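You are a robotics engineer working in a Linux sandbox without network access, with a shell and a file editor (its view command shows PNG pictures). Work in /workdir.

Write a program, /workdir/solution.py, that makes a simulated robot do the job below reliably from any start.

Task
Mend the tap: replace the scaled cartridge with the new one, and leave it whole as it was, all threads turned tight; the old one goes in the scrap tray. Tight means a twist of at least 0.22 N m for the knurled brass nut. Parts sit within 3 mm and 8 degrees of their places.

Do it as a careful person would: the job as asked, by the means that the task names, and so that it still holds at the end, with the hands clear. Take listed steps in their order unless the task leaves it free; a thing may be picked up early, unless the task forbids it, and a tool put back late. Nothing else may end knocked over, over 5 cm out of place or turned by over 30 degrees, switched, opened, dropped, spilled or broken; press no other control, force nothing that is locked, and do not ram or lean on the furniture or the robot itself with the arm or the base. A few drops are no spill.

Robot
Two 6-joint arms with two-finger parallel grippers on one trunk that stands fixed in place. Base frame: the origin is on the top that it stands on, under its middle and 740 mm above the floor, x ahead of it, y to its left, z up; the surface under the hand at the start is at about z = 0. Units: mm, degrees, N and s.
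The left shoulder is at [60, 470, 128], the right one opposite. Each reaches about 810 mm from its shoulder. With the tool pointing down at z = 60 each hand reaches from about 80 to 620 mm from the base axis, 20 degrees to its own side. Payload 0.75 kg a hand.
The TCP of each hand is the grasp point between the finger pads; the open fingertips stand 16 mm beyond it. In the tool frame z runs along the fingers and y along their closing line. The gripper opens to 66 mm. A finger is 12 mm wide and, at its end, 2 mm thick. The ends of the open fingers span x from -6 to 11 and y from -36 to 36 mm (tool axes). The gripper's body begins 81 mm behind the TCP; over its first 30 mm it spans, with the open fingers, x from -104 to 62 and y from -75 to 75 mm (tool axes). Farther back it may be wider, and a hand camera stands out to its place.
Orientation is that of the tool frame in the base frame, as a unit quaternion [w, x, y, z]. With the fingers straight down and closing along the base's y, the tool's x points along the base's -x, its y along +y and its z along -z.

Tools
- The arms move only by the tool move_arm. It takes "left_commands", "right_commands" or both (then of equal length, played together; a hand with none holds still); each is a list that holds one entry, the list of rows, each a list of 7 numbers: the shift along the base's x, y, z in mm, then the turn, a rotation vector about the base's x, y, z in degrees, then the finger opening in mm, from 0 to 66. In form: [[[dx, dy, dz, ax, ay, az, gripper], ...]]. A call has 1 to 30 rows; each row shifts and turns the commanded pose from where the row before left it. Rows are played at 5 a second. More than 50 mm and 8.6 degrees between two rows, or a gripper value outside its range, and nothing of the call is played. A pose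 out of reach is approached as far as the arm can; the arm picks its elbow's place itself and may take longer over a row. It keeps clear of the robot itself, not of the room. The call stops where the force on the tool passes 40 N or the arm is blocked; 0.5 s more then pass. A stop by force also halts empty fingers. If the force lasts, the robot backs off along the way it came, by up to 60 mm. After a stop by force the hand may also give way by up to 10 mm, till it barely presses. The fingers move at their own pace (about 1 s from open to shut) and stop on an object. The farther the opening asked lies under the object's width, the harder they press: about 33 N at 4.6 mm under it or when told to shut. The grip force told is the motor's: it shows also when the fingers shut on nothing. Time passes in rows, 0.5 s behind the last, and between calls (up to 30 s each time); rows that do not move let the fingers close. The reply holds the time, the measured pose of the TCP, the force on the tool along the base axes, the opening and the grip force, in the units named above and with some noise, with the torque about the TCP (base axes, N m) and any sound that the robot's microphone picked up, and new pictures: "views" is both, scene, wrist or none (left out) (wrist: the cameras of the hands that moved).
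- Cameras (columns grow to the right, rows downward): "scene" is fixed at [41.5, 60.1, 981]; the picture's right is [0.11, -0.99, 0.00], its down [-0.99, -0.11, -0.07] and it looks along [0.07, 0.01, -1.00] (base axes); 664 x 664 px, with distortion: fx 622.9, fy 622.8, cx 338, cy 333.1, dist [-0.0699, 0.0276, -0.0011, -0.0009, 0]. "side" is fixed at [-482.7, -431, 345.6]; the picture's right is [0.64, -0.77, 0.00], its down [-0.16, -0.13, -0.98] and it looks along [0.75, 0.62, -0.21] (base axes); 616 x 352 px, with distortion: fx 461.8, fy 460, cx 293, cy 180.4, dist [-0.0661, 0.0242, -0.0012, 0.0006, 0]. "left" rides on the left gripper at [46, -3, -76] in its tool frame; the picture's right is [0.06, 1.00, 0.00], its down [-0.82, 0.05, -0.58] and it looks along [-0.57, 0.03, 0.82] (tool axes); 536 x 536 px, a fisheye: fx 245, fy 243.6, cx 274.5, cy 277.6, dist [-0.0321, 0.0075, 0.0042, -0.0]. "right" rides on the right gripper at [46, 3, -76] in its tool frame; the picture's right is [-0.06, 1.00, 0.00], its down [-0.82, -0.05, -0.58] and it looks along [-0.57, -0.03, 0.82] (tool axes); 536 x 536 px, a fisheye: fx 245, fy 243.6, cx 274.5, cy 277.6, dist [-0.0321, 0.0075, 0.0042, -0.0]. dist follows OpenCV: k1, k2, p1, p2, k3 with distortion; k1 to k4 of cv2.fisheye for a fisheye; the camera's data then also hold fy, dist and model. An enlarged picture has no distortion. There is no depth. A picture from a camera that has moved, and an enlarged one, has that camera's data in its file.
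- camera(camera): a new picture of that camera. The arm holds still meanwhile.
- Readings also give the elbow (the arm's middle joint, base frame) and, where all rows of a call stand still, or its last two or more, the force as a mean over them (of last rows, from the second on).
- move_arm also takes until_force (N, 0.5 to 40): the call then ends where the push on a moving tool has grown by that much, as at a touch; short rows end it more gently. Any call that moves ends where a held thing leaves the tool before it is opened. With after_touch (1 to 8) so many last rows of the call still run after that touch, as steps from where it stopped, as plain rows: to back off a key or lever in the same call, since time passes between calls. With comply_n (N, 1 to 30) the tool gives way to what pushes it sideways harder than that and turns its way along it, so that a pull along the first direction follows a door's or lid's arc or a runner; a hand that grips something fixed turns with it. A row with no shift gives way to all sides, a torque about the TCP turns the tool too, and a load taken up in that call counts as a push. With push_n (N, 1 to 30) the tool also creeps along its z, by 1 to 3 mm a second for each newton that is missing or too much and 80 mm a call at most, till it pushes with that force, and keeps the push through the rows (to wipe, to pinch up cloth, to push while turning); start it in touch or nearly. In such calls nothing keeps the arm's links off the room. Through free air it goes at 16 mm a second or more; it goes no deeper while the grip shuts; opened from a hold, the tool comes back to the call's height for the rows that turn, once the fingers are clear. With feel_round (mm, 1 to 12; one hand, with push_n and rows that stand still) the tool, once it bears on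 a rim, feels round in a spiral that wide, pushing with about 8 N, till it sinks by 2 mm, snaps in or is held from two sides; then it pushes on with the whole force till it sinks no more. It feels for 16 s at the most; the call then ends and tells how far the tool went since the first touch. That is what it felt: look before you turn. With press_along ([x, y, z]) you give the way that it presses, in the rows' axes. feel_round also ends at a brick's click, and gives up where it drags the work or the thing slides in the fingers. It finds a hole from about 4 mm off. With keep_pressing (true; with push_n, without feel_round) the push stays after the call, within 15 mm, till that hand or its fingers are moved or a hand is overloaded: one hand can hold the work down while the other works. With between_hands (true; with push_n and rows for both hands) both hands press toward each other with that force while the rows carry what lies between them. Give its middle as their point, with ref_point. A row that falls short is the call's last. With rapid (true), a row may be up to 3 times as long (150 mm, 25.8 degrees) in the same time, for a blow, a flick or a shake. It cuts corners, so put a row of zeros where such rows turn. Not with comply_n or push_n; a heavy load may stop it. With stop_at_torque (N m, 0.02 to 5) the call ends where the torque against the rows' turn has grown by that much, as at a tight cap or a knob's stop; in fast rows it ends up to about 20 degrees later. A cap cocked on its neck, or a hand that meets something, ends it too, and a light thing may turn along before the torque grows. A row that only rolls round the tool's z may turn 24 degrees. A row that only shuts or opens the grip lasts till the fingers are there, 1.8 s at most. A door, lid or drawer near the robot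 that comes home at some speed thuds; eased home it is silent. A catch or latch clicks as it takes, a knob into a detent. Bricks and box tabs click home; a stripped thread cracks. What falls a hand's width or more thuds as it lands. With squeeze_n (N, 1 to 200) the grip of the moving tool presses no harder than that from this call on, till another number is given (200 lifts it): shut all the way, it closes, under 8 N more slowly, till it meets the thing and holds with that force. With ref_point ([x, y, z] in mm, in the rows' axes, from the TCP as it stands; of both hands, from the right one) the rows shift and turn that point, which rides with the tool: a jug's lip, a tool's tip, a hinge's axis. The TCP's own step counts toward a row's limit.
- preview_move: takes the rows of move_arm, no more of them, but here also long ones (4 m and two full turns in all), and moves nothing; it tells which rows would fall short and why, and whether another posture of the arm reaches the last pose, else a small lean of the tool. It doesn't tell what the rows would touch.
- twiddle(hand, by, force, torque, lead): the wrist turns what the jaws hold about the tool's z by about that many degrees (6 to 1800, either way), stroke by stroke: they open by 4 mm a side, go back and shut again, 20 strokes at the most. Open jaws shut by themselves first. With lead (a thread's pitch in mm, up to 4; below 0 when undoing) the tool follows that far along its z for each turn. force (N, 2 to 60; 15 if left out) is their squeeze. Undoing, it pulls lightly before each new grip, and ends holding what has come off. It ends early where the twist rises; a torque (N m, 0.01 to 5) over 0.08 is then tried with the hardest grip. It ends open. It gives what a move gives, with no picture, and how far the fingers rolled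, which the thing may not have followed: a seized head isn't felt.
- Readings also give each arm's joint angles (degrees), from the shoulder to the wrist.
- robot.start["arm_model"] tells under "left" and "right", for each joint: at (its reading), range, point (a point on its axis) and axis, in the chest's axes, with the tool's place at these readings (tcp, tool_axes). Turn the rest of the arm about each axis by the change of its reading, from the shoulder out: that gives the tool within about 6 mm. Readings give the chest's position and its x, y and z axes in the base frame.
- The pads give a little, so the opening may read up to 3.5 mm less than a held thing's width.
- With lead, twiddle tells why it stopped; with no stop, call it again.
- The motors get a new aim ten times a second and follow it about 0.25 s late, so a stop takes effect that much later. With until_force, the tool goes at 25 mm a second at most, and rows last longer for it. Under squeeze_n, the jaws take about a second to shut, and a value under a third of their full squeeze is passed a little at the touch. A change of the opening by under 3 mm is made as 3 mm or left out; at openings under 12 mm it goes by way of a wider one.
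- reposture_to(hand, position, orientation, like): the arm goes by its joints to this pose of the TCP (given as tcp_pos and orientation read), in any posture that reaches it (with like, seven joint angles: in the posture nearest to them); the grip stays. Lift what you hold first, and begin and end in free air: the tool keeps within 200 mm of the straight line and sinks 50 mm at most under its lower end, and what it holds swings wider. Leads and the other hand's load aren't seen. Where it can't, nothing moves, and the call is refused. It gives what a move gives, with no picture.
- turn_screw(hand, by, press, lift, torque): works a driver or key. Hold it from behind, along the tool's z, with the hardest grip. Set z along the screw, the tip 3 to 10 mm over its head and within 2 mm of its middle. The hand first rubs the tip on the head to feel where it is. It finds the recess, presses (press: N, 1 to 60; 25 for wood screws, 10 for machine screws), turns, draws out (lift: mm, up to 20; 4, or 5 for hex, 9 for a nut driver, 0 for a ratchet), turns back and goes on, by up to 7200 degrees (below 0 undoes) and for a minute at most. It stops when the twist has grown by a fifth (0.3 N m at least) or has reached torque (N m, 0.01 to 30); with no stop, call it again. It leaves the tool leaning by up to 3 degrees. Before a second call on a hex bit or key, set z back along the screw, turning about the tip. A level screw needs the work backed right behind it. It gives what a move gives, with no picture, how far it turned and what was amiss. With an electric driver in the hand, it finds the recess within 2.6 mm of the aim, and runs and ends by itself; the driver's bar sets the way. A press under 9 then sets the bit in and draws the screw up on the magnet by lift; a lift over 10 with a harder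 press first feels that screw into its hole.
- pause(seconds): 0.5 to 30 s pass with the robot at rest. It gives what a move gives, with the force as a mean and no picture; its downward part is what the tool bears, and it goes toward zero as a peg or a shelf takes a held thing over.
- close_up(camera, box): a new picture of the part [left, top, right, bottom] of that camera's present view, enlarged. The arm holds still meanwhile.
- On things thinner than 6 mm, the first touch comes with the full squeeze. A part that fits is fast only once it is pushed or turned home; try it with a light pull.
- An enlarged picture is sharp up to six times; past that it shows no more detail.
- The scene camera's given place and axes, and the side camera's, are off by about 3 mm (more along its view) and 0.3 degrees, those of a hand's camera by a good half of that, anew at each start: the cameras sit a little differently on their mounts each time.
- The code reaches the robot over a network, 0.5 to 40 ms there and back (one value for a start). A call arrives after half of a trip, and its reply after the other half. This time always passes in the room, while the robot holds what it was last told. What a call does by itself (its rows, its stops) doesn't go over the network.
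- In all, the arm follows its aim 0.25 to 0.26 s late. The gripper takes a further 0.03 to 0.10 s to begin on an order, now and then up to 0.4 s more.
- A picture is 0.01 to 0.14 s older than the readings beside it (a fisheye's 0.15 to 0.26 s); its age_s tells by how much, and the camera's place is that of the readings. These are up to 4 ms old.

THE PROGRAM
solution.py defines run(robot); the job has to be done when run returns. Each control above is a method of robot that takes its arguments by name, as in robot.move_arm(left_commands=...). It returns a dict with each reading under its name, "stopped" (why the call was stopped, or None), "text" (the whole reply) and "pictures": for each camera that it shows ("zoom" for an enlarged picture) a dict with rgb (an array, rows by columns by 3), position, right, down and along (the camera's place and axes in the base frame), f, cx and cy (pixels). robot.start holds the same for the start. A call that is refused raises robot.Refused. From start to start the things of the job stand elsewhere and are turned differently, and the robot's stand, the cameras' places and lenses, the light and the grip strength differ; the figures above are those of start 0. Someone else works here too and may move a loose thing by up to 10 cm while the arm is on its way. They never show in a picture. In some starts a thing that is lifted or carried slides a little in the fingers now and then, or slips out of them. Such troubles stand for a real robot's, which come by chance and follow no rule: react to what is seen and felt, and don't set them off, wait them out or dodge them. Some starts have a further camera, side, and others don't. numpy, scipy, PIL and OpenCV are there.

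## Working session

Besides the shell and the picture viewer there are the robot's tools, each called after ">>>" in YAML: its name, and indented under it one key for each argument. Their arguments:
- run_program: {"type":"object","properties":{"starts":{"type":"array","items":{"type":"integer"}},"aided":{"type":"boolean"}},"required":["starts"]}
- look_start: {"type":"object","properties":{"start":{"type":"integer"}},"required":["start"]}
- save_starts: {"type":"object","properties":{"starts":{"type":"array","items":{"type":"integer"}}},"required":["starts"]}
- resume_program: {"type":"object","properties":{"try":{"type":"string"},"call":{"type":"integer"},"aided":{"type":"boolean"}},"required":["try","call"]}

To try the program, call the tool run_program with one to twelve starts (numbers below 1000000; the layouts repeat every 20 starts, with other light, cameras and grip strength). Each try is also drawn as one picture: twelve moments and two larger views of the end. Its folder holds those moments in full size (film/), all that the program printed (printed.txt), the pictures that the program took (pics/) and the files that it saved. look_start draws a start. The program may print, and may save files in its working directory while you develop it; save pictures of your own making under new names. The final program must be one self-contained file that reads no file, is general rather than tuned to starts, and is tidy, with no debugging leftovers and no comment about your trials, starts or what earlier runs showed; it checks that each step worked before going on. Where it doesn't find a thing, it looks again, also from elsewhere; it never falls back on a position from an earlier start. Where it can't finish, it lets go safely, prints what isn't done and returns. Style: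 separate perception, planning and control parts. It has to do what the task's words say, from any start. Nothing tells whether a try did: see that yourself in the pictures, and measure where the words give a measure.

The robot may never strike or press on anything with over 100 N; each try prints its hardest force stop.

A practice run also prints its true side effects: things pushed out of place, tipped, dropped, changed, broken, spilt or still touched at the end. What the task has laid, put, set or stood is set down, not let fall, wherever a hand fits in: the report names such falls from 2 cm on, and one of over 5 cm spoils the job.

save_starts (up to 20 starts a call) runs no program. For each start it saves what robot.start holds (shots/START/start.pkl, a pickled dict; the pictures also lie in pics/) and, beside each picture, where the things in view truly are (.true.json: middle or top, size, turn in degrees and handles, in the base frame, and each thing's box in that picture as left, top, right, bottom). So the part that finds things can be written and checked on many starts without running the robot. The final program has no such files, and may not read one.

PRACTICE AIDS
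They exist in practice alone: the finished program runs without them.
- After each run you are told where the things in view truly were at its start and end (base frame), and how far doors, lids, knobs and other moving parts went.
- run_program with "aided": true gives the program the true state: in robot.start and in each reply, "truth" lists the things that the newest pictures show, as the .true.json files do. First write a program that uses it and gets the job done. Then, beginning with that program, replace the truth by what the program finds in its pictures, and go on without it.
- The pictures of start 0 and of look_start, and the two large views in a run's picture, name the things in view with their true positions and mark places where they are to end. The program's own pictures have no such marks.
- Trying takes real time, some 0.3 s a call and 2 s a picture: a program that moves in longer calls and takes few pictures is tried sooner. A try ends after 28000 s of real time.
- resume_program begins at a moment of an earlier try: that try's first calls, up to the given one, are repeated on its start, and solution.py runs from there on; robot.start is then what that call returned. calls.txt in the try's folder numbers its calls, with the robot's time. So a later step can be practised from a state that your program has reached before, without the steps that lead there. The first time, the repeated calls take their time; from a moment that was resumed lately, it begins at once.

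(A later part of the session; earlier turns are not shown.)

```bash
cd /workdir; cat src/e1_arm.py src/e2_bench.py
```

```text
# ======================================================================================
# Planning: the arms
# ======================================================================================

def read_tool(reply, side):
    tool = pose(reply[f"{side}_tcp_pos"])
    tool[:3, :3] = Rotation.from_quat(np.roll(reply[f"{side}_orientation"], -1)).as_matrix()
    return tool


class Arm:
    """The kinematics of one arm, and what has been learnt about the errors of its readings."""

    def __init__(self, start, side):
        model = start["arm_model"][side]
        chest = np.array(start["chest position"])
        self.moving = [i for i, (low, high) in enumerate(model["range"]) if high > low]
        self.rest, self.points, axes = (np.array(model[key], float)[self.moving]
                                        for key in ("at", "point", "axis"))
        self.points += chest
        self.axes = axes / np.linalg.norm(axes, axis=1, keepdims=True)
        self.tool = frame(np.array(model["tcp"]) + chest, model["tool_axes"])
        self.shoulder, elbow, wrist = self.points[[1, 2, 4]]
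        self.span = np.linalg.norm(elbow - self.shoulder) + np.linalg.norm(wrist - elbow)
        self.hand_length = np.linalg.norm(self.tool[:3, 3] - wrist)
        self.offsets = np.zeros(6)  # true joint angles less their readings
        self.given_mount = inverse(read_tool(start, side)) @ View(start["pictures"][side]).pose
        self.mount = self.finger_mount = self.given_mount  # the camera in the tool frame
        self.sightings = []  # joint readings, the tap in the camera's frame, and its weights

    def forward(self, joints, with_jacobian=False):
        chain, axes, points = np.eye(4), [], []
        for axis, point, angle in zip(self.axes, self.points, joints - self.rest):
            axes.append(chain[:3, :3] @ axis)
            points.append(carry(chain, point))
            link = pose(turn=axis * angle)
            link[:3, 3] = point - link[:3, :3] @ point
            chain = chain @ link
        tool = chain @ self.tool
        if not with_jacobian:
            return tool
        return tool, np.c_[np.radians(np.cross(axes, tool[:3, 3] - np.array(points))), axes].T

    def solve(self, target, joints):
        """The joint angles nearest to `joints` that bring the tool to `target`."""
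        joints = np.array(joints, float)
        for _ in range(25):
            tool, jacobian = self.forward(joints, with_jacobian=True)
            change = np.linalg.solve(jacobian.T @ jacobian + 1e-4 * np.eye(6),
                                     jacobian.T @ step_between(tool, target))
            largest = np.abs(change).max()
            joints += change * 15 / max(largest, 15)
            if largest < 1e-3:
                break
        return joints

    def bearing(self, xy):
        away = np.asarray(xy, float)[..., :2] - self.shoulder[:2]
        return np.degrees(np.arctan2(away[..., 1], away[..., 0]))

    def twist(self, xy, yaw):
        """How far the wrist is rolled from the middle of its range at this place and yaw."""
        return wrap(yaw - self.bearing(xy))

    def ceiling(self, xy):
        """The greatest height that the downward tool reaches in comfort over these places."""
        radius = np.linalg.norm(np.asarray(xy, float)[..., :2] - self.shoulder[:2], axis=-1)
        rise = np.sqrt(np.maximum((self.span - 18) ** 2 - radius ** 2, 0))
        height = self.shoulder[2] + rise - self.hand_length
        return np.where((radius > 190) & (rise > 0), np.minimum(height, 340), -np.inf)

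    def calibrate(self, view, seen, tap, deviations):
        """Add a sighting of the tap, and fit the joints' offsets and the camera's mount to all.

        `tap` is where the tap is thought to be, to within `deviations` of x, y and yaw. The
        place that fits best is returned.
        """
        joints = view.joints
        error = np.linalg.inv(seen.information + 1e-6 * np.eye(6)) + spread(*[0.3] * 3, *[0.1] * 3)
        weights = np.linalg.inv(np.linalg.cholesky(error))
        self.sightings.append((joints, inverse(seen.pose) @ view.pose, weights))
        scale = np.r_[[2.5] * 6, 0.5, 0.4, 0.5, 0.2, 0.2, 0.2, deviations]

        def unpack(values):
            offsets, mount, (x, y, yaw) = np.split(values * scale, [6, 12])
            return offsets, self.finger_mount @ from_six(mount), tap @ upright(x, y, 0, yaw)

        def misses(values):
            offsets, mount, place = unpack(values)
            return np.concatenate([values] + [
                weight @ six(into_tap @ inverse(self.forward(read + offsets) @ mount) @ place)
                for read, into_tap, weight in self.sightings])

        self.offsets, self.mount, place = unpack(least_squares(misses, np.zeros(15)).x)
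        return place


# ======================================================================================
# Planning: the bench
# ======================================================================================

MARGINS = (22, 14, 8, 3)  # room to keep at the sides: the first of these that can be had
HEADROOM = 16
STEM_TOP = 134
TAP_CEILING, TABLE_CEILING = 190, 150  # a hand works at a place if it can rise so high there


def underside(part, held):
    """Points under a part, in the frame of the tool that holds it at the pose `held`."""
    points = [circle(8) * block.radius + [0, y, 0] for block in part.blocks
              for y in np.arange(block.near, block.far + 1, 18)]
    return carry(held, np.vstack([*points, np.zeros(3)]))


def grasp(part, turn=0.0):
    """The pose of a part in the tool frame, for a tool that is turned so against the part."""
    return inverse(upright(z=part.grip, yaw=turn) @ DOWN)


class Bench:
    """Where the things are, and where there is room between them."""

    def __init__(self):
        self.places = {TRUNK: TRUNK_PLACE}
        self.fitted = set()  # the parts that are on the tap
        self.scene = None

    def seat(self, part, rise=0.0):
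        return self.places[TAP] @ upright(z=part.seat + rise)

    def fit(self, part):
        self.fitted.add(part)
        self.places[part] = self.seat(part)

    def take(self, part):
        self.fitted.discard(part)
        self.places.pop(part, None)

    def move_tap(self, place):
        change = place @ inverse(self.places[TAP])
        for thing in self.fitted | {TAP}:
            self.places[thing] = change @ self.places[thing]

    def on_tap(self, but=None):
        """The shapes of the parts on the tap, with their poses."""
        return [(part.shape, self.places[part]) for part in self.fitted - {but}]

    def heights(self, xy, margin, ignore=()):
        """How high things stand within `margin` of these points."""
        heights = np.zeros(xy.shape[:-1])
        for thing, place in self.places.items():
            if thing not in ignore:
                x, y = np.moveaxis((xy - place[:2, 3]) @ levelled(place)[:2, :2], -1, 0)
                for block in thing.blocks:
                    top = place[2, 3] + block.top
                    heights = np.maximum(heights, top * (block.distance(x, y) < margin))
        return heights

    def floor(self, xy, yaw, points, margin, ignore=()):
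        """The lowest height of the TCP at which these points of the tool are over everything."""
        heading = np.exp(1j * np.radians(yaw))[..., None] * (-points[:, 0] + 1j * points[:, 1])
        plan = np.asarray(xy)[..., None, :2] + np.stack([heading.real, heading.imag], axis=-1)
        return (self.heights(plan, margin, ignore) + points[:, 2]).max(axis=-1)

    def room(self, xy, z, yaws, ignore):
        """For each yaw, the widest of the margins that the open gripper has with its TCP here."""
        points, yaws = gripper_underside(OPEN), np.asarray(yaws, float)
        return np.max([margin * (self.floor(xy, yaws, points, margin, ignore) <= z)
                       for margin in MARGINS], axis=0)

    def merit(self, arm, xy, z, yaws, ignore, twist=0.0):
        """How good each yaw is for work at this place: room first, then a wrist near `twist`."""
        twists = arm.twist(xy, np.asarray(yaws, float))
        merit = 10 * self.room(xy, z, yaws, ignore) - 0.3 * np.abs(twists - twist)
        return np.where(np.abs(twists) < 155, merit, -np.inf)

    def best_yaw(self, arm, xy, z, ignore=(), yaws=range(-180, 180, 10), twist=0.0):
        return float(yaws[self.merit(arm, xy, z, yaws, ignore, twist).argmax()])

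    def merit_at_tap(self, arm, part, yaws, twist=0.0):
        return self.merit(arm, self.places[TAP][:2, 3], part.seat + part.grip, yaws,
                          {TAP, part} | self.fitted, twist)

    def lookouts(self, arm):
        """Poses from which a hand's camera surveys its side of the bench."""
        side = np.sign(arm.shoulder[1])
        for x, y, yaw in ((170, 170, -60), (270, 90, -90), (110, 130, -120), (230, 260, 20)):
            xy = (x, side * y)
            yield upright(*xy, min(arm.ceiling(xy), 270), side * yaw) @ DOWN

    def tap_lookouts(self, arm):
        """Poses from which a hand's camera sees the tap: from before it, then from over it."""
        tap = self.places[TAP][:2, 3]
        toward = (arm.shoulder[:2] - tap) / np.linalg.norm(arm.shoulder[:2] - tap)
        views = [(130, 250, 0), (190, 190, 0)]
        if arm.ceiling(tap) >= TAP_CEILING:
            views += [(10, 196, 70), (10, 196, -70)]
        for distance, z, twist in views:
            xy = tap + distance * toward
            z = min(z, arm.ceiling(xy))
            yield upright(*xy, z, self.best_yaw(arm, xy, z, self.fitted, twist=twist)) @ DOWN

    def stroke(self, arm):
        """The yaws, in rising order, between which the wrist is to turn the nut."""
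        middle = arm.bearing(self.places[TAP][:2, 3])
        options = [(middle + shift - half, middle + shift + half)
                   for half in (90, 60, 40) for shift in range(-60, 61, 15)]
        return max(options, key=lambda ends: 0.6 * (ends[1] - ends[0])
                   + self.merit_at_tap(arm, NUT, np.linspace(*ends, 13)).min())

    def free_spot(self, arms, part, near, helper=None):
        """A place near `near` where the part can stand and all these arms can take it.

        Places that the `helper` arm reaches as well are left for handing things over.
        """
        spots = level_grid((200, 0), 420, 15, 0).reshape(-1, 3)[:, :2]
        usable = spots[:, 0] > 30
        for arm in arms:
            usable &= arm.ceiling(spots) > TABLE_CEILING + 5
            usable &= np.linalg.norm(spots - arm.shoulder[:2], axis=1) > 270
        spots = spots[usable]
        gap = np.max([gap * (self.heights(spots, gap, {part}) == 0) for gap in range(0, 90, 5)], 0)
        around = spots[:, None] + np.vstack([circle(12) * 20, circle(12) * 45])[:, :2]
        bare = self.scene.sample(self.scene.share("table"), np.dstack([around, 0 * around[..., 0]]))
        cost = np.linalg.norm(spots - near[:2], axis=1) - 3 * gap - 150 * bare.mean(axis=1)
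        if helper:
            cost += 100 * (helper.ceiling(spots) > 0)
        cost[gap < 35] = np.inf
        for margin in MARGINS:
            for index in np.argsort(cost)[:min(60, np.isfinite(cost).sum())]:
                if all(self.room(spots[index], part.grip, range(0, 360, 45), {part}).min() >= margin
                       for _ in arms[:1]):
                    return spots[index]
        raise GiveUp(f"there is no free place for the {part.name}")

    def route(self, arm, start, goal, points, least=0.0):
        """Poses, a row apart, that take the downward tool from start to goal over everything.

        `points` are those of the tool and its load; the way across is at least `least` high.
        """
        ends = np.array([start[:2, 3], goal[:2, 3]])
        first, last = (arm.bearing(end[:2, 3]) + arm.twist(end[:2, 3], yaw_of(end))
                       for end in (start, goal))
        vias = level_grid(ends.mean(axis=0), 240, 40, 0).reshape(-1, 3)[:, :2]
        vias = vias[np.isfinite(arm.ceiling(vias))]
        vias = vias[np.argsort(np.linalg.norm(vias[:, None] - ends, axis=2).sum(axis=1))][:70]
        corners = [(*ends.mean(axis=0), (first + last) / 2)]
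        corners += [(*via, yaw) for via in vias for yaw in (first, last)]
        for margin in MARGINS:
            for corner in corners:
                plan = in_rows([(*ends[0], first), corner, (*ends[1], last)], (12, 12, 6))
                floor = self.floor(plan[:, :2], plan[:, 2], points, margin) + HEADROOM
                ceiling = arm.ceiling(plan[:, :2]) + 12
                if np.all(floor <= np.maximum(ceiling, min(start[2, 3], goal[2, 3]))):
                    z = arch(np.maximum(floor, least), start[2, 3], goal[2, 3])
                    z = np.minimum(z, np.maximum(ceiling, floor))
                    way = np.vstack([(*ends[0], first, start[2, 3]), np.c_[plan, z],
                                     (*ends[1], last, goal[2, 3])])
                    return [upright(x, y, z, yaw) @ DOWN
                            for x, y, yaw, z in in_rows(way, (26, 26, 7.5, 22))[1:]]
        raise Mishap("there is no way to that place")


def in_rows(corners, limits):
    """Evenly spaced points along a line with corners, no step longer than the limits."""
    corners = np.array(corners, float)
    run = np.r_[0, np.cumsum(np.linalg.norm(np.diff(corners, axis=0) / limits, axis=1) + 1e-9)]
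    marks = np.linspace(0, run[-1], int(run[-1]) + 2)
    return np.stack([np.interp(marks, run, column) for column in corners.T], axis=1)


def arch(floor, first, last):
    """The lowest heights over `floor`, from `first` to `last`, that rise once and sink once."""
    padded = np.r_[floor[0], floor, floor[-1]]
    floor = np.max([padded[:-2], floor, padded[2:], np.full_like(floor, min(first, last))], axis=0)
    return np.minimum(np.maximum.accumulate(floor), np.maximum.accumulate(floor[::-1])[::-1])
```

```bash
cd /workdir; cat src/f1_hand.py; cat dev/dbg.py
```

```text
# ======================================================================================
# Control
# ======================================================================================

DEAD_BAND = np.array([0.24, 0.5, 0.34, 0.2, 0.2, 0.2])  # how far each joint trails its command


class Hand:
    """Moves one hand and takes its pictures. Poses are true ones, as far as they are known."""

    def __init__(self, robot, side):
        self.robot, self.side = robot, side
        self.arm = Arm(robot.start, side)
        self.lens = View(robot.start["pictures"][side])
        self.table_colour = None
        self.slack = np.zeros(6)  # by how much the command leads each joint
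        self.width = OPEN  # the opening that is asked for
        self.load, self.held = None, None  # the part in the fingers and its pose in the tool frame
        self.note(robot.start)

    def note(self, reply):
        tool = read_tool(reply, self.side)
        angles = np.array(reply[f"{self.side}_joint angles"])[self.arm.moving]
        self.joints = self.arm.solve(tool, angles)
        self.pose = self.arm.forward(self.joints + self.arm.offsets)
        self.opening = reply[f"{self.side}_opening"]
        self.torque = reply[f"{self.side}_wrist_torque"] @ tool[:3, 2]
        self.roll_axis = tool[:3, 2]
        self.reply = reply

    @property
    def underside(self):
        points = gripper_underside(self.opening)
        return np.vstack([points, underside(self.load, self.held)]) if self.load else points

    # Pictures

    def look(self, point=None, half=125):
        """A picture from this hand: the whole view, or the part of it round a point enlarged."""
        if point is None:
            picture = self.robot.camera(camera=self.side)["pictures"][self.side]
        else:
            middle = self.lens.pixels(carry(inverse(self.pose @ self.arm.mount), point))
            corner = np.clip(middle - half, 0, self.lens.size - 2 * half - 1).astype(int)
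            frame_box = [*corner.tolist(), *(corner + 2 * half).tolist()]
            picture = self.robot.close_up(camera=self.side, box=frame_box)["pictures"]["zoom"]
        view = View(picture)
        view.joints = self.arm.solve(view.pose @ inverse(self.arm.given_mount), self.joints)
        view.table_colour = self.table_colour
        self.joints = view.joints
        self.place(view)
        for edges, within in finger_wedges(self.opening):
            edges, within = (carry(inverse(self.arm.mount), points) for points in (edges, within))
            normals = np.cross(edges[:, 0], edges[:, 1])
            view.blind.append(normals * np.sign(normals @ within)[:, None])
        return view

    def measure_mount(self):
        """Find where the camera sits on the hand from where it sees the open fingers."""
        view = self.look(self.pose[:3, 3])
        view.pose, view.blind = self.arm.given_mount, []
        seen = match(view, FINGERS, np.eye(4), spread(2, 2, 3, 0.15, 0.15, 0.15))
        if seen.support > 0.7:
            self.arm.mount = self.arm.finger_mount = inverse(seen.pose) @ view.pose

    def place(self, view):
        """Give the hand and its latest view the poses that the present calibration tells."""
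        self.pose = self.arm.forward(view.joints + self.arm.offsets)
        view.pose = self.pose @ self.arm.mount

    # Moves by position

    def play(self, steps, may_stop=False, **options):
        """Play steps of shift and turn, as rows."""
        rows = []
        for step in steps:
            pieces = int(max(np.linalg.norm(step[:3]) / 48, np.linalg.norm(step[3:]) / 8.4)) + 1
            rows += [[*map(float, step / pieces), self.width]] * pieces
        for first in range(0, len(rows), 30):
            commands = {f"{self.side}_commands": [rows[first:first + 30]]}
            self.note(self.robot.move_arm(**commands, **options))
            if self.reply["stopped"]:
                if may_stop:
                    return
                raise Mishap(f"the {self.side} arm stopped: {self.reply['stopped']}")

    def follow(self, poses, take_up=5.0, **options):
        """Go through these poses, leading each joint by the play that it has to take up."""
        arm, joints, steps = self.arm, self.joints, []
        command = arm.forward(joints + self.slack)
        for target in poses:
            ahead = arm.solve(target, joints + arm.offsets) - arm.offsets
            self.slack = np.clip(self.slack + take_up * (ahead - joints), -DEAD_BAND, DEAD_BAND)
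            following = arm.forward(ahead + self.slack)
            steps.append(step_between(command, following))
            joints, command = ahead, following
        self.play(steps + [STILL], **options)

    def glide(self, target, pace=15.0, **options):
        """Go straight to a pose near by, at most `pace` mm to a row."""
        start = self.pose
        step = step_between(start, target)
        rows = int(max(np.linalg.norm(step[:3]) / pace, np.linalg.norm(step[3:]) / 7)) + 1
        self.follow([stepped(start, step * (row + 1) / rows) for row in range(rows)], **options)

    def rise(self, height, **options):
        self.glide(upright(z=height) @ self.pose, **options)

    def settle(self, target, within=1.0, lever=0.0, upright_within=None):
        """Correct the pose until the point `lever` beyond the TCP is this near to its aim."""
        tip = upright(z=lever)
        for attempt in range(10):
            miss = step_between(self.pose @ tip, target @ tip)
            ease = 1 + 0.06 * attempt
            turned = np.linalg.norm(miss[3:]) > 0.7 * ease
            if (not turned and np.linalg.norm(miss[:2]) < within * ease
                    and abs(miss[2]) < (upright_within or 2 * within) * ease):
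                return
            miss[3:] *= turned
            large = np.linalg.norm(miss[:3]) > 3
            aim = stepped(self.pose @ tip, miss * (1 if large else 0.75)) @ inverse(tip)
            self.glide(aim, take_up=2.0 if large else 0.6)

    def set_fingers(self, width):
        self.width = float(min(width, OPEN))
        self.play([STILL] * 2)

    # Moves by feel

    def press(self, force, rows=5):
        """Creep along the fingers until they push with this force; tell whether it snapped."""
        self.play([STILL] * rows, push_n=force)
        return "snap" in str(self.reply.get("heard"))

    def touch_down(self):
        """Lower the hand gently until it comes no farther."""
        for _ in range(5):
            height = self.pose[2, 3]
            self.press(2, rows=4)
            if height - self.pose[2, 3] < 5:
                return
        raise Mishap("nothing is felt under the hand")

    def stir(self, radius=3.5, swing=0.0):
        """Push lightly while going round in a spiral, and swinging about the fingers' axis."""
        row = np.arange(30)
        reach = np.minimum(radius * row / 20, radius) * (row < 29)
        path = np.zeros((30, 6))
        path[:, 0], path[:, 1] = reach * np.cos(row * np.pi / 4), reach * np.sin(row * np.pi / 4)
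        path[:, 3:] = np.outer(swing * row / 29 * np.sin(row * 2 * np.pi / 14.5), self.roll_axis)
        self.play(np.diff(path, axis=0), push_n=2)

    def roll(self, angle, pace=22.0, **options):
        """Turn clockwise, as seen from the wrist, about the fingers' axis; tell how far it went."""
        before = self.joints[5]
        rows = int(abs(angle) / pace) + 1
        row = [0.0, 0.0, 0.0, *map(float, self.roll_axis * angle / rows), self.width]
        self.note(self.robot.move_arm(**{f"{self.side}_commands": [[row] * rows]}, **options))
        return abs(self.joints[5] - before)


import pickle as _pk, os as _os, time as _time, sys as _sys
np.set_printoptions(precision=1,suppress=True,linewidth=170)
_N={}; _LOG=[]; _ST={'robot':None,'truth':None,'t':0,'calls':0,'n':0}
for _k,_v in list(globals().items()):
    if isinstance(_v,Part): _N[id(_v.shape)]=_v.name
    elif isinstance(_v,Shape): _N[id(_v)]=_k
def _overlay(view,shape,placed,hid,txt):
    im=(255*(view.rgb[...,::-1]/255.)**.8).astype(np.uint8).copy()
    if shape is not None and placed is not None:
        tc=inverse(view.pose)@placed; P=shape.outline(inverse(tc)[:3,3],[(o,inverse(w)@placed) for o,w in hid])[0]; L=carry(tc,P); L=L[view.shows(L)]
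        for u in view.pixels(L): cv2.circle(im,tuple(np.round(u*8).astype(int).tolist()),9,(255,0,255),-1,cv2.LINE_AA,3)
    elif placed is not None:
        u=view.pixels(carry(inverse(view.pose),placed[:3,3])); cv2.circle(im,tuple(np.clip(u,-999,999).astype(int).tolist()),8,(255,0,255),1)
    cv2.putText(im,txt,(4,40),0,.7,(0,255,255),2); _os.makedirs('dbg',exist_ok=True); cv2.imwrite(f"dbg/{_ST['n']:03d}.jpg",im); _ST['n']+=1
def _vd(view): return dict(rgb=cv2.imencode('.png',view.rgb)[1],**{k:v for k,v in view.__dict__.items() if k not in('rgb','smooth','chroma','shares')})
def _tr(name):
    key={'new cartridge':'cartridge','scaled cartridge':'scaled','dome cover':'dome'}.get(name,name)
    for t in _ST['truth'] or []:
        if 'centre' in t and (t['name']==key if key=='cartridge' else key in t['name'] and key!='tap'): return f" true {t['centre'][:2]} z{t['foot_top_z'][0]} y{t['yaw']} t{t['tilt']}"
    return ''
def _p(M): return f"{M[:3,3]} y{yaw_of(M):.1f} t{tilt_of(M):.1f}"
_match=match
def match(view,shape,guess,cov,hiders=()):
    m=_match(view,shape,guess,cov,hiders); name=_N.get(id(shape),'tap')
    print(f"   #{_ST['n']} t{_ST['t']:.0f} match {name} s{m.support:.2f} {_p(m.pose)} d{six(inverse(guess)@m.pose)}{_tr(name)}")
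    _LOG.append(dict(n=_ST['n'],kind='match',name=name,view=_vd(view),guess=guess,cov=cov,pose=m.pose,support=m.support,hiders=[(_N.get(id(s)),p) for s,p in hiders],truth=_ST['truth'],by=_sys._getframe(1).f_code.co_name))
    _overlay(view,shape,m.pose,hiders,f"{name} {m.support:.2f}"); return m
_search=search
def search(view,thing,centre,reach,*a,**k):
    s,p=_search(view,thing,centre,reach,*a,**k)
    print(f"   #{_ST['n']} t{_ST['t']:.0f} search {thing.name} ({view.lens},{reach}) s{s:.2f} {p is not None and _p(p)}{_tr(thing.name)}")
    _LOG.append(dict(n=_ST['n'],kind='search',name=thing.name,view=_vd(view),centre=centre,reach=reach,pose=p,score=s,truth=_ST['truth']))
    _overlay(view,None,p,(),f"{thing.name} {s:.2f}"); return s,p
_lug=find_lug
def find_lug(view,placed):
    r=_lug(view,placed); print(f"   lug {r[0]:.0f} clear {r[1]:.2f}{_tr('new cartridge')}"); return r
_cal=Arm.calibrate
def _calibrate(self,view,seen,tap,dev):
    p=_cal(self,view,seen,tap,dev); r,into,w=self.sightings[-1]
    res=[carry(into@inverse(self.forward(r+self.offsets)@self.mount)@p,[0,0,110])-[0,0,110] for r,into,w in self.sightings]
    print('   cal',self.offsets,six(inverse(self.given_mount)@self.finger_mount)[:3],six(inverse(self.finger_mount)@self.mount)[:3],_p(p),'res',res[-1],f'{np.abs(res).max():.1f}'); return p
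Arm.calibrate=_calibrate
def _wrap(cls,name):
    f=getattr(cls,name)
    def g(self,*a,**k):
        c=_ST['calls']
        try: return f(self,*a,**k)
        finally:
            ex=f" under {(self.pose@self.held)[:3,3]}" if self.load else ''
            if name=='settle': ex=f" miss {step_between(self.pose,a[0])}"
            print(f"    c{_ST['calls']} {name}{[round(float(x),1) for x in a if np.isscalar(x)] or ''} x{_ST['calls']-c} {self.pose[:3,3]} y{yaw_of(self.pose):.0f} o{self.opening} M{-self.torque:.2f}{ex}")
    setattr(cls,name,g)
for _n in('settle','touch_down','stir','roll','set_fingers'): _wrap(Hand,_n)
class _Robot:
    def __init__(s,r): s.r=r; s.start=r.start; s.Refused=r.Refused
    def __getattr__(s,n):
        def f(**k):
            rep=getattr(s.r,n)(**k); _ST['calls']+=1; _ST['t']=rep.get('time',_ST['t'])
            if rep.get('pictures'): _ST['truth']=rep.get('truth')
            if rep.get('stopped') or rep.get('heard'): print(f"    c{_ST['calls']} t{_ST['t']} !! {rep.get('stopped')} / {rep.get('heard')}",{a:b for a,b in k.items() if 'commands' not in a})
            return rep
        return f
_run=run
def run(robot):
    out=_sys.stdout; _sys.stdout=open('log.txt','w',buffering=1)
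    try: _run(_Robot(robot))
    except Exception:
        import traceback; traceback.print_exc(file=_sys.stdout)
    finally:
        _sys.stdout=out; _pk.dump(_LOG,open('log.pkl','wb'))
        L=open('log.txt').read().splitlines(); S=[l for l in L if not l.startswith('   ') and (l.startswith(' ') or not l.startswith(('take','fit','put','find','move')))]
        print('\n'.join(S[-12:]))
```

```bash
cd /workdir; cat src/g_job.py
```

```text
# ======================================================================================
# The job
# ======================================================================================

ATTEMPTS = 6
PITCH = 1.33  # of the nut's thread
TIGHT = 0.45  # N m as read, which takes in the friction of the wrist
FOUND, AGREED = 0.45, 0.5  # the least score of a search and the least support of a match


class Job:
    def __init__(self, robot):
        self.robot = robot
        self.hands = [Hand(robot, side) for side in ("left", "right")]
        self.bench = Bench()
        self.worker = None  # the hand that works on the tap
        self.busy = None  # the hand that is out over the bench
        self.tap_deviations = (7, 7, 5)

    def steps(self):
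        yield "find the things", self.survey
        for part in COVERS:
            yield f"take off the {part.name}", partial(self.take_off, part)
        yield "put the scaled cartridge into the scrap tray", self.scrap
        for part in (NEW_CARTRIDGE, *COVERS[::-1]):
            yield f"fit the {part.name}", partial(self.put_on, part)
        yield "move the hands clear", partial(self.use, None)

    def attempt(self, step):
        for _ in range(ATTEMPTS):
            try:
                return step()
            except Mishap as mishap:
                print(f"  {mishap}")
                self.let_go()
        raise GiveUp("it failed again and again")

    # Getting about

    @staticmethod
    def home(hand):
        return upright(*hand.arm.shoulder[:2] + [210, 0], 320) @ DOWN

    def use(self, hand):
        """Make room for this hand by sending the other one home."""
        if self.busy not in (None, hand):
            self.travel(self.busy, self.home(self.busy), least=200)
        self.busy = hand

    def travel(self, hand, goal, least=0.0):
        hand.follow(self.bench.route(hand.arm, hand.pose, goal, hand.underside, least))

    def reaches(self, hand, place):
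        at_tap = np.linalg.norm(place[:2, 3] - self.bench.places[TAP][:2, 3]) < 30
        return hand.arm.ceiling(place[:2, 3]) >= (TAP_CEILING if at_tap else TABLE_CEILING)

    def hands_for(self, *places):
        """The hands that can work at all these places, the one that is out already first."""
        able = [hand for hand in self.hands if all(self.reaches(hand, place) for place in places)]
        return sorted(able, key=lambda hand: hand is not self.busy)

    # Finding things

    def look_at_scene(self):
        view = View(self.robot.camera(camera="scene")["pictures"]["scene"])
        view.table_colour = self.bench.scene.table_colour if self.bench.scene else table_colour(view)
        return view

    def spot(self, view, thing, centre=(180, 0), reach=420):
        """Search a view for a thing that stands on the table; note its place if it is there."""
        bench = self.bench
        others = {thing} | bench.fitted
        score, place = search(view, thing, np.array(centre), reach,
                              allowed=lambda xy: bench.heights(xy, 5, others) == 0)
        if score > FOUND:
            bench.places[thing] = place
        return score > FOUND

    def hunt(self, thing):
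        """Look for a thing with the hands' cameras, from one place after another."""
        for hand in self.hands:
            self.use(hand)
            for goal in self.bench.lookouts(hand.arm):
                self.travel(hand, goal, least=goal[2, 3])
                if self.spot(hand.look(), thing):
                    return
        raise GiveUp(f"the {thing.name} is nowhere to be seen")

    def refresh(self):
        """See from above whether the loose things are still where they were."""
        view, bench = self.look_at_scene(), self.bench
        for thing in (TRAY, NEW_CARTRIDGE):
            if thing in bench.places and thing not in bench.fitted:
                self.spot(view, thing, bench.places[thing][:2, 3], 130)

    def survey(self):
        bench = self.bench
        for hand in self.hands:
            hand.glide(self.home(hand), pace=30)
            hand.table_colour = table_colour(hand.look())
        bench.scene = self.look_at_scene()
        self.spot(bench.scene, LEAFLET, (480, 150), 330)
        missing = [thing for thing in (TAP, TRAY, NEW_CARTRIDGE)
                   if not self.spot(bench.scene, thing)]
        if TAP in missing:
            self.tap_deviations = (25, 25, 10)
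        for thing in missing:
            self.hunt(thing)
        for part in (*COVERS, OLD_CARTRIDGE):
            bench.fit(part)
        tap = bench.places[TAP]
        self.worker = max(self.hands, key=lambda hand: hand.arm.ceiling(tap[:2, 3]) + hand.arm.shoulder[1] / 50)
        self.calibrate(self.worker)

    def calibrate(self, hand):
        """Learn the errors of an arm's readings by looking at the tap from several places."""
        bench, arm = self.bench, hand.arm
        self.use(hand)
        expected = bench.places[TAP]
        for goal in bench.tap_lookouts(arm):
            self.travel(hand, goal, least=goal[2, 3])
            if arm.mount is arm.given_mount:
                hand.measure_mount()
            guess, covariance = bench.places[TAP], spread(3, 3, 3, 0.7, 0.7, 1)
            if not arm.sightings:
                score, guess = search(hand.look(), TAP, guess[:2, 3], 80)
                if score < FOUND:
                    continue
            view = hand.look(guess[:3, 3] + [0, 0, 50])
            if not arm.sightings:
                board = match(view, BOARD, guess, spread(3, 3, 10, 3, 3, 4), bench.on_tap())
                guess = board.pose
            self.sight_tap(hand, view, guess, covariance, expected)
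        if not arm.sightings:
            raise Mishap("the tap cannot be made out")
        self.tap_deviations = (0.01, 0.01, 0.01)

    def sight_tap(self, hand, view, guess, covariance, expected):
        bench = self.bench
        hiders = bench.on_tap() + ([(hand.load.shape, hand.pose @ hand.held)] if hand.load else [])
        seen = match(view, tap_shape(bench.fitted), guess, covariance, hiders)
        if seen.support > AGREED:
            bench.move_tap(hand.arm.calibrate(view, seen, expected, self.tap_deviations))
            hand.place(view)

    def hover(self, part, yaw):
        """The pose from which a hand looks down on a part."""
        bench = self.bench
        place = bench.places[part]
        top = max(place[2, 3] + part.height, STEM_TOP if part in bench.fitted else 0)
        return upright(*place[:2, 3], top + 34, yaw) @ DOWN

    def see(self, hand, part, guess, covariance):
        view = hand.look(carry(guess, [0, 0, part.height / 2]))
        return match(view, part.shape, guess, covariance, self.bench.on_tap(but=part))

    def see_on_table(self, hand, part):
        """Measure where a part stands, with the hand over its last known place."""
        bench = self.bench
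        view = hand.look(carry(bench.places[part], [0, 0, part.height / 2]))
        score, guess = search(view, part, bench.places[part][:2, 3], 25)
        if score > FOUND:
            if part is not LEVER:
                guess = upright(*guess[:3, 3], yaw_of(bench.places[part]))
            seen = match(view, part.shape, guess, spread(2, 2, 3, 0.5, 0.5, 5))
            if seen.support > AGREED:
                bench.places[part] = levelled(seen.pose)
                return view
        if not (self.spot(hand.look(), part, bench.places[part][:2, 3], 160)
                or self.spot(self.look_at_scene(), part)):
            self.hunt(part)
        raise Mishap(f"the {part.name} is not where it was")

    def read_lug(self, hand):
        """Find how the new cartridge is turned, looking from several sides if need be."""
        bench, part = self.bench, NEW_CARTRIDGE
        for twist in (0, 110, -110, 50, -50):
            xy = bench.places[part][:2, 3]
            yaw = bench.best_yaw(hand.arm, xy, part.height + 34, {part}, twist=twist)
            self.travel(hand, self.hover(part, yaw), least=120)
            view = self.see_on_table(hand, part)
            heading, clearness = find_lug(view, bench.places[part])
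            if clearness > 0.4:
                bench.places[part] = upright(*bench.places[part][:3, 3], heading)
                return
        raise Mishap("the lug of the new cartridge does not show")

    def see_load(self, hand):
        """Measure how the part lies in the fingers."""
        part = hand.load
        guess = hand.pose @ hand.held
        view = hand.look(carry(guess, [0, 0, part.height / 2]))
        # The part may shift along the pads and swing about the line between them.
        into_part = np.zeros((6, 6))
        to_part = inverse(hand.held)
        for column, unit in enumerate(np.eye(6)):
            into_part[:, column] = six(to_part @ from_six(unit * 0.01) @ hand.held) * 100
        covariance = into_part @ spread(2.5, 1, 3, 1, 4, 2) @ into_part.T
        seen = match(view, part.shape, hand.pose @ hand.held, covariance)
        if seen.support < AGREED:
            raise Mishap(f"the {part.name} does not lie in the fingers as it should")
        held = inverse(hand.pose) @ seen.pose
        hand.held = held
        return view

    # Picking up and setting down

    def grip_yaw(self, hand, part, for_tap):
        bench, place = self.bench, self.bench.places[part]
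        turns = np.array(part.grip_yaws or range(-180, 180, 10), float)
        yaws = yaw_of(place) + turns
        if part in bench.fitted:
            merit = bench.merit_at_tap(hand.arm, part, yaws)
        else:
            merit = bench.merit(hand.arm, place[:2, 3], part.grip, yaws, {part})
            if for_tap and part.grip_yaws:
                merit += bench.merit_at_tap(hand.arm, part, yaw_of(bench.places[TAP]) + turns)
        return yaws[merit.argmax()]

    def pick(self, hand, part, for_tap=False):
        """Take a part from the tap or from the table, and lift it clear."""
        bench = self.bench
        self.use(hand)
        if not hand.arm.sightings:
            self.calibrate(hand)
        fitted = part in bench.fitted
        if part is NEW_CARTRIDGE and not fitted:
            self.read_lug(hand)
        screwed = fitted and part is NUT
        yaw = bench.stroke(hand.arm)[0] if screwed else self.grip_yaw(hand, part, for_tap)
        hand.width = min(part.width + 24, OPEN)
        self.travel(hand, self.hover(part, yaw), least=120)
        if fitted:
            seen = self.see(hand, part, bench.places[part], spread(1.5, 1.5, 2, 0.3, 0.3, 2))
            if seen.support < AGREED:
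                raise Mishap(f"the {part.name} does not show on the tap")
            bench.places[part] = levelled(seen.pose)
        else:
            self.see_on_table(hand, part)
        place = bench.places[part]
        if part.grip_yaws:
            yaw += wrap(yaw_of(place) - yaw, 90)
        goal = upright(*place[:2, 3], place[2, 3] + part.grip, yaw) @ DOWN
        hand.settle(self.hover(part, yaw), within=2.5)
        hand.glide(upright(z=3) @ goal, pace=10)
        hand.settle(goal, within=1.2, upright_within=1.0)
        self.take_hold(hand, part)
        hand.load, hand.held = part, inverse(goal) @ place
        if screwed:
            self.unscrew(hand, goal)
        clear = 0 if not fitted else 80 if part is OLD_CARTRIDGE else STEM_TOP
        lifted = goal.copy()
        lifted[2, 3] = clear + 14 + part.grip
        hand.glide(lifted, pace=8)
        self.check_hold(hand, part)
        bench.take(part)

    def take_hold(self, hand, part):
        hand.set_fingers(SHUT)
        self.check_hold(hand, part)

    @staticmethod
    def check_hold(hand, part):
        if abs(hand.opening - part.width) > 3:
            raise Mishap(f"the {part.name} is not between the fingers")

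    def release(self, hand, part):
        hand.play([np.array([0, 0, 2.5, 0, 0, 0])])
        hand.set_fingers(part.width + 20)
        hand.load = None

    def set_down(self, hand, xy, floor=0.0):
        """Stand the part that the hand holds at this place."""
        bench, part = self.bench, hand.load
        yaw = yaw_of(hand.pose)
        self.see_load(hand)
        goal = upright(*xy, floor, yaw + wrap(yaw_of(hand.pose @ hand.held) - yaw)) @ inverse(hand.held)
        hand.glide(upright(z=6) @ goal, pace=10)
        hand.touch_down()
        place = levelled(hand.pose @ hand.held)
        bench.places[part] = upright(*place[:2, 3], floor, yaw_of(place))
        self.release(hand, part)
        hand.glide(self.hover(part, yaw_of(hand.pose)))

    def park(self, hand, near, others=()):
        bench, part = self.bench, hand.load
        self.refresh()
        helpers = [other.arm for other in self.hands if other is not hand and not others]
        xy = bench.free_spot([hand.arm, *[other.arm for other in others]], part, near, *helpers)
        twist = hand.arm.twist(hand.pose[:2, 3], yaw_of(hand.pose))
        yaw = bench.best_yaw(hand.arm, xy, part.grip, twist=twist)
        self.travel(hand, upright(*xy, part.grip + 22, yaw) @ DOWN)
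        self.set_down(hand, xy)
        self.see_on_table(hand, part)

    def fetch(self, part, goal, for_tap=False):
        """Get a part into a hand that reaches the goal, by way of the table if need be."""
        place = self.bench.places[part]
        takers, givers = self.hands_for(goal), self.hands_for(place)
        if not (takers and givers):
            raise GiveUp(f"the {part.name} or the place for it is out of reach")
        if not self.hands_for(place, goal):
            self.pick(givers[0], part)
            self.park(givers[0], (place[:2, 3] + goal[:2, 3]) / 2, takers[:1])
        hand = self.hands_for(self.bench.places[part], goal)[0]
        self.pick(hand, part, for_tap)
        return hand

    def let_go(self):
        raise GiveUp("stop")

    # The nut

    def regrip(self, hand, yaw):
        """Open the fingers round the nut, turn the wrist to this yaw and take hold again."""
        hand.set_fingers(NUT.width + 12)
        arm, xy = hand.arm, hand.pose[:2, 3]
        hand.roll(arm.twist(xy, yaw_of(hand.pose)) - arm.twist(xy, yaw))
        hand.settle(upright(*self.bench.seat(NUT, NUT.proud / 2 + NUT.grip)[:3, 3], yaw) @ DOWN,
                    within=1.3)
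        self.take_hold(hand, NUT)

    def unscrew(self, hand, goal):
        bench = self.bench
        low, high = bench.stroke(hand.arm)
        to_go = 360 * (NUT.seat + NUT.proud - bench.places[NUT][2, 3]) / PITCH
        for stroke in range(16):
            if stroke:
                self.regrip(hand, low)
            to_go -= hand.roll(low - high)
            if to_go < -60:
                height = hand.pose[2, 3]
                hand.rise(10, pace=4)
                if hand.pose[2, 3] - height > 6:
                    goal[:] = upright(*goal[:3, 3], yaw_of(hand.pose)) @ DOWN
                    return
                hand.rise(-8, take_up=0)
        raise Mishap("the nut does not come off")

    def screw(self, hand):
        low, high = self.bench.stroke(hand.arm)
        hand.roll(min(high - low, 150), pace=15, push_n=3)
        for _ in range(24):
            self.regrip(hand, high)
            hand.roll(high - low, pace=10, stop_at_torque=0.15)
            if hand.reply["stopped"]:
                self.regrip(hand, high)
                for _ in range(20):
                    hand.play([np.r_[0, 0, 0, 3 * hand.roll_axis], STILL, STILL])
                    if -hand.torque > TIGHT:
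                        return
        raise Mishap("the nut does not come tight")

    # The steps

    def take_off(self, part):
        if part in self.bench.fitted:
            self.pick(self.worker, part)
            self.park(self.worker, self.bench.places[TAP][:2, 3])

    def scrap(self):
        bench, part = self.bench, OLD_CARTRIDGE
        self.refresh()
        hand = self.fetch(part, bench.places[TRAY])
        for _ in range(3):
            xy = bench.places[TRAY][:2, 3]
            yaw = bench.best_yaw(hand.arm, xy, part.grip, {TRAY})
            self.travel(hand, upright(*xy, part.grip + 50, yaw) @ DOWN)
            if self.spot(hand.look(), TRAY, xy, 130) and np.linalg.norm(bench.places[TRAY][:2, 3] - xy) < 15:
                break
        self.set_down(hand, bench.places[TRAY][:2, 3], floor=4)

    def put_on(self, part):
        bench = self.bench
        hand = self.fetch(part, bench.places[TAP], for_tap=True)
        tap = bench.places[TAP]
        if part.grip_yaws:
            yaw = yaw_of(tap) - yaw_of(hand.pose @ hand.held) + yaw_of(hand.pose)
        elif part is NUT:
            yaw = bench.stroke(hand.arm)[1]
        else:
            yaws = np.arange(-180, 180, 10.0)
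            yaw = yaws[bench.merit_at_tap(hand.arm, part, yaws).argmax()]
        clear = 80 if part is NEW_CARTRIDGE else STEM_TOP
        self.travel(hand, upright(*tap[:2, 3], clear + 14 + part.grip, yaw) @ DOWN)
        view = self.see_load(hand)
        self.sight_tap(hand, view, tap, spread(1, 1, 1.5, 0.3, 0.3, 0.5), tap)
        turn = 0 if part.grip_yaws else yaw_of(hand.pose @ hand.held) - yaw_of(tap)
        goal = bench.seat(part) @ upright(yaw=turn) @ inverse(hand.held)
        hand.settle(upright(z=clear + 10 - part.seat) @ goal, within=1.5, lever=part.grip)
        hand.glide(upright(z=part.entry + 5) @ goal, pace=6)
        hand.settle(upright(z=part.entry + 4) @ goal, within=0.8, lever=part.grip)
        for attempt in range(5):
            if attempt:
                hand.stir(swing=8 if part.grip_yaws and attempt > 1 else 0)
            hand.touch_down()
            if (hand.pose @ hand.held)[2, 3] < part.seat + part.proud + 1.5:
                break
        else:
            raise Mishap(f"the {part.name} does not go in")
        if part is NUT:
            self.screw(hand)
        elif part.proud:
            any(hand.press(force) for force in (8, 14, 19, 24, 29))
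            hand.press(1)
        self.release(hand, part)
        bench.fit(part)
        hand.glide(self.hover(part, yaw_of(hand.pose)))
        seen = self.see(hand, part, bench.places[part], spread(1.5, 1.5, 2, 0.3, 0.3, 3))
        print("  sits", six(inverse(bench.seat(part)) @ seen.pose), seen.support)


def run(robot):
    job = Job(robot)
    steps = list(job.steps())
    for index, (name, step) in enumerate(steps):
        print(name)
        try:
            job.attempt(step)
        except (GiveUp, robot.Refused) as reason:
            print(f"Stopped: {reason}. Not done: {'; '.join(name for name, _ in steps[index:])}.")
            return
    print("The tap is mended.")
```

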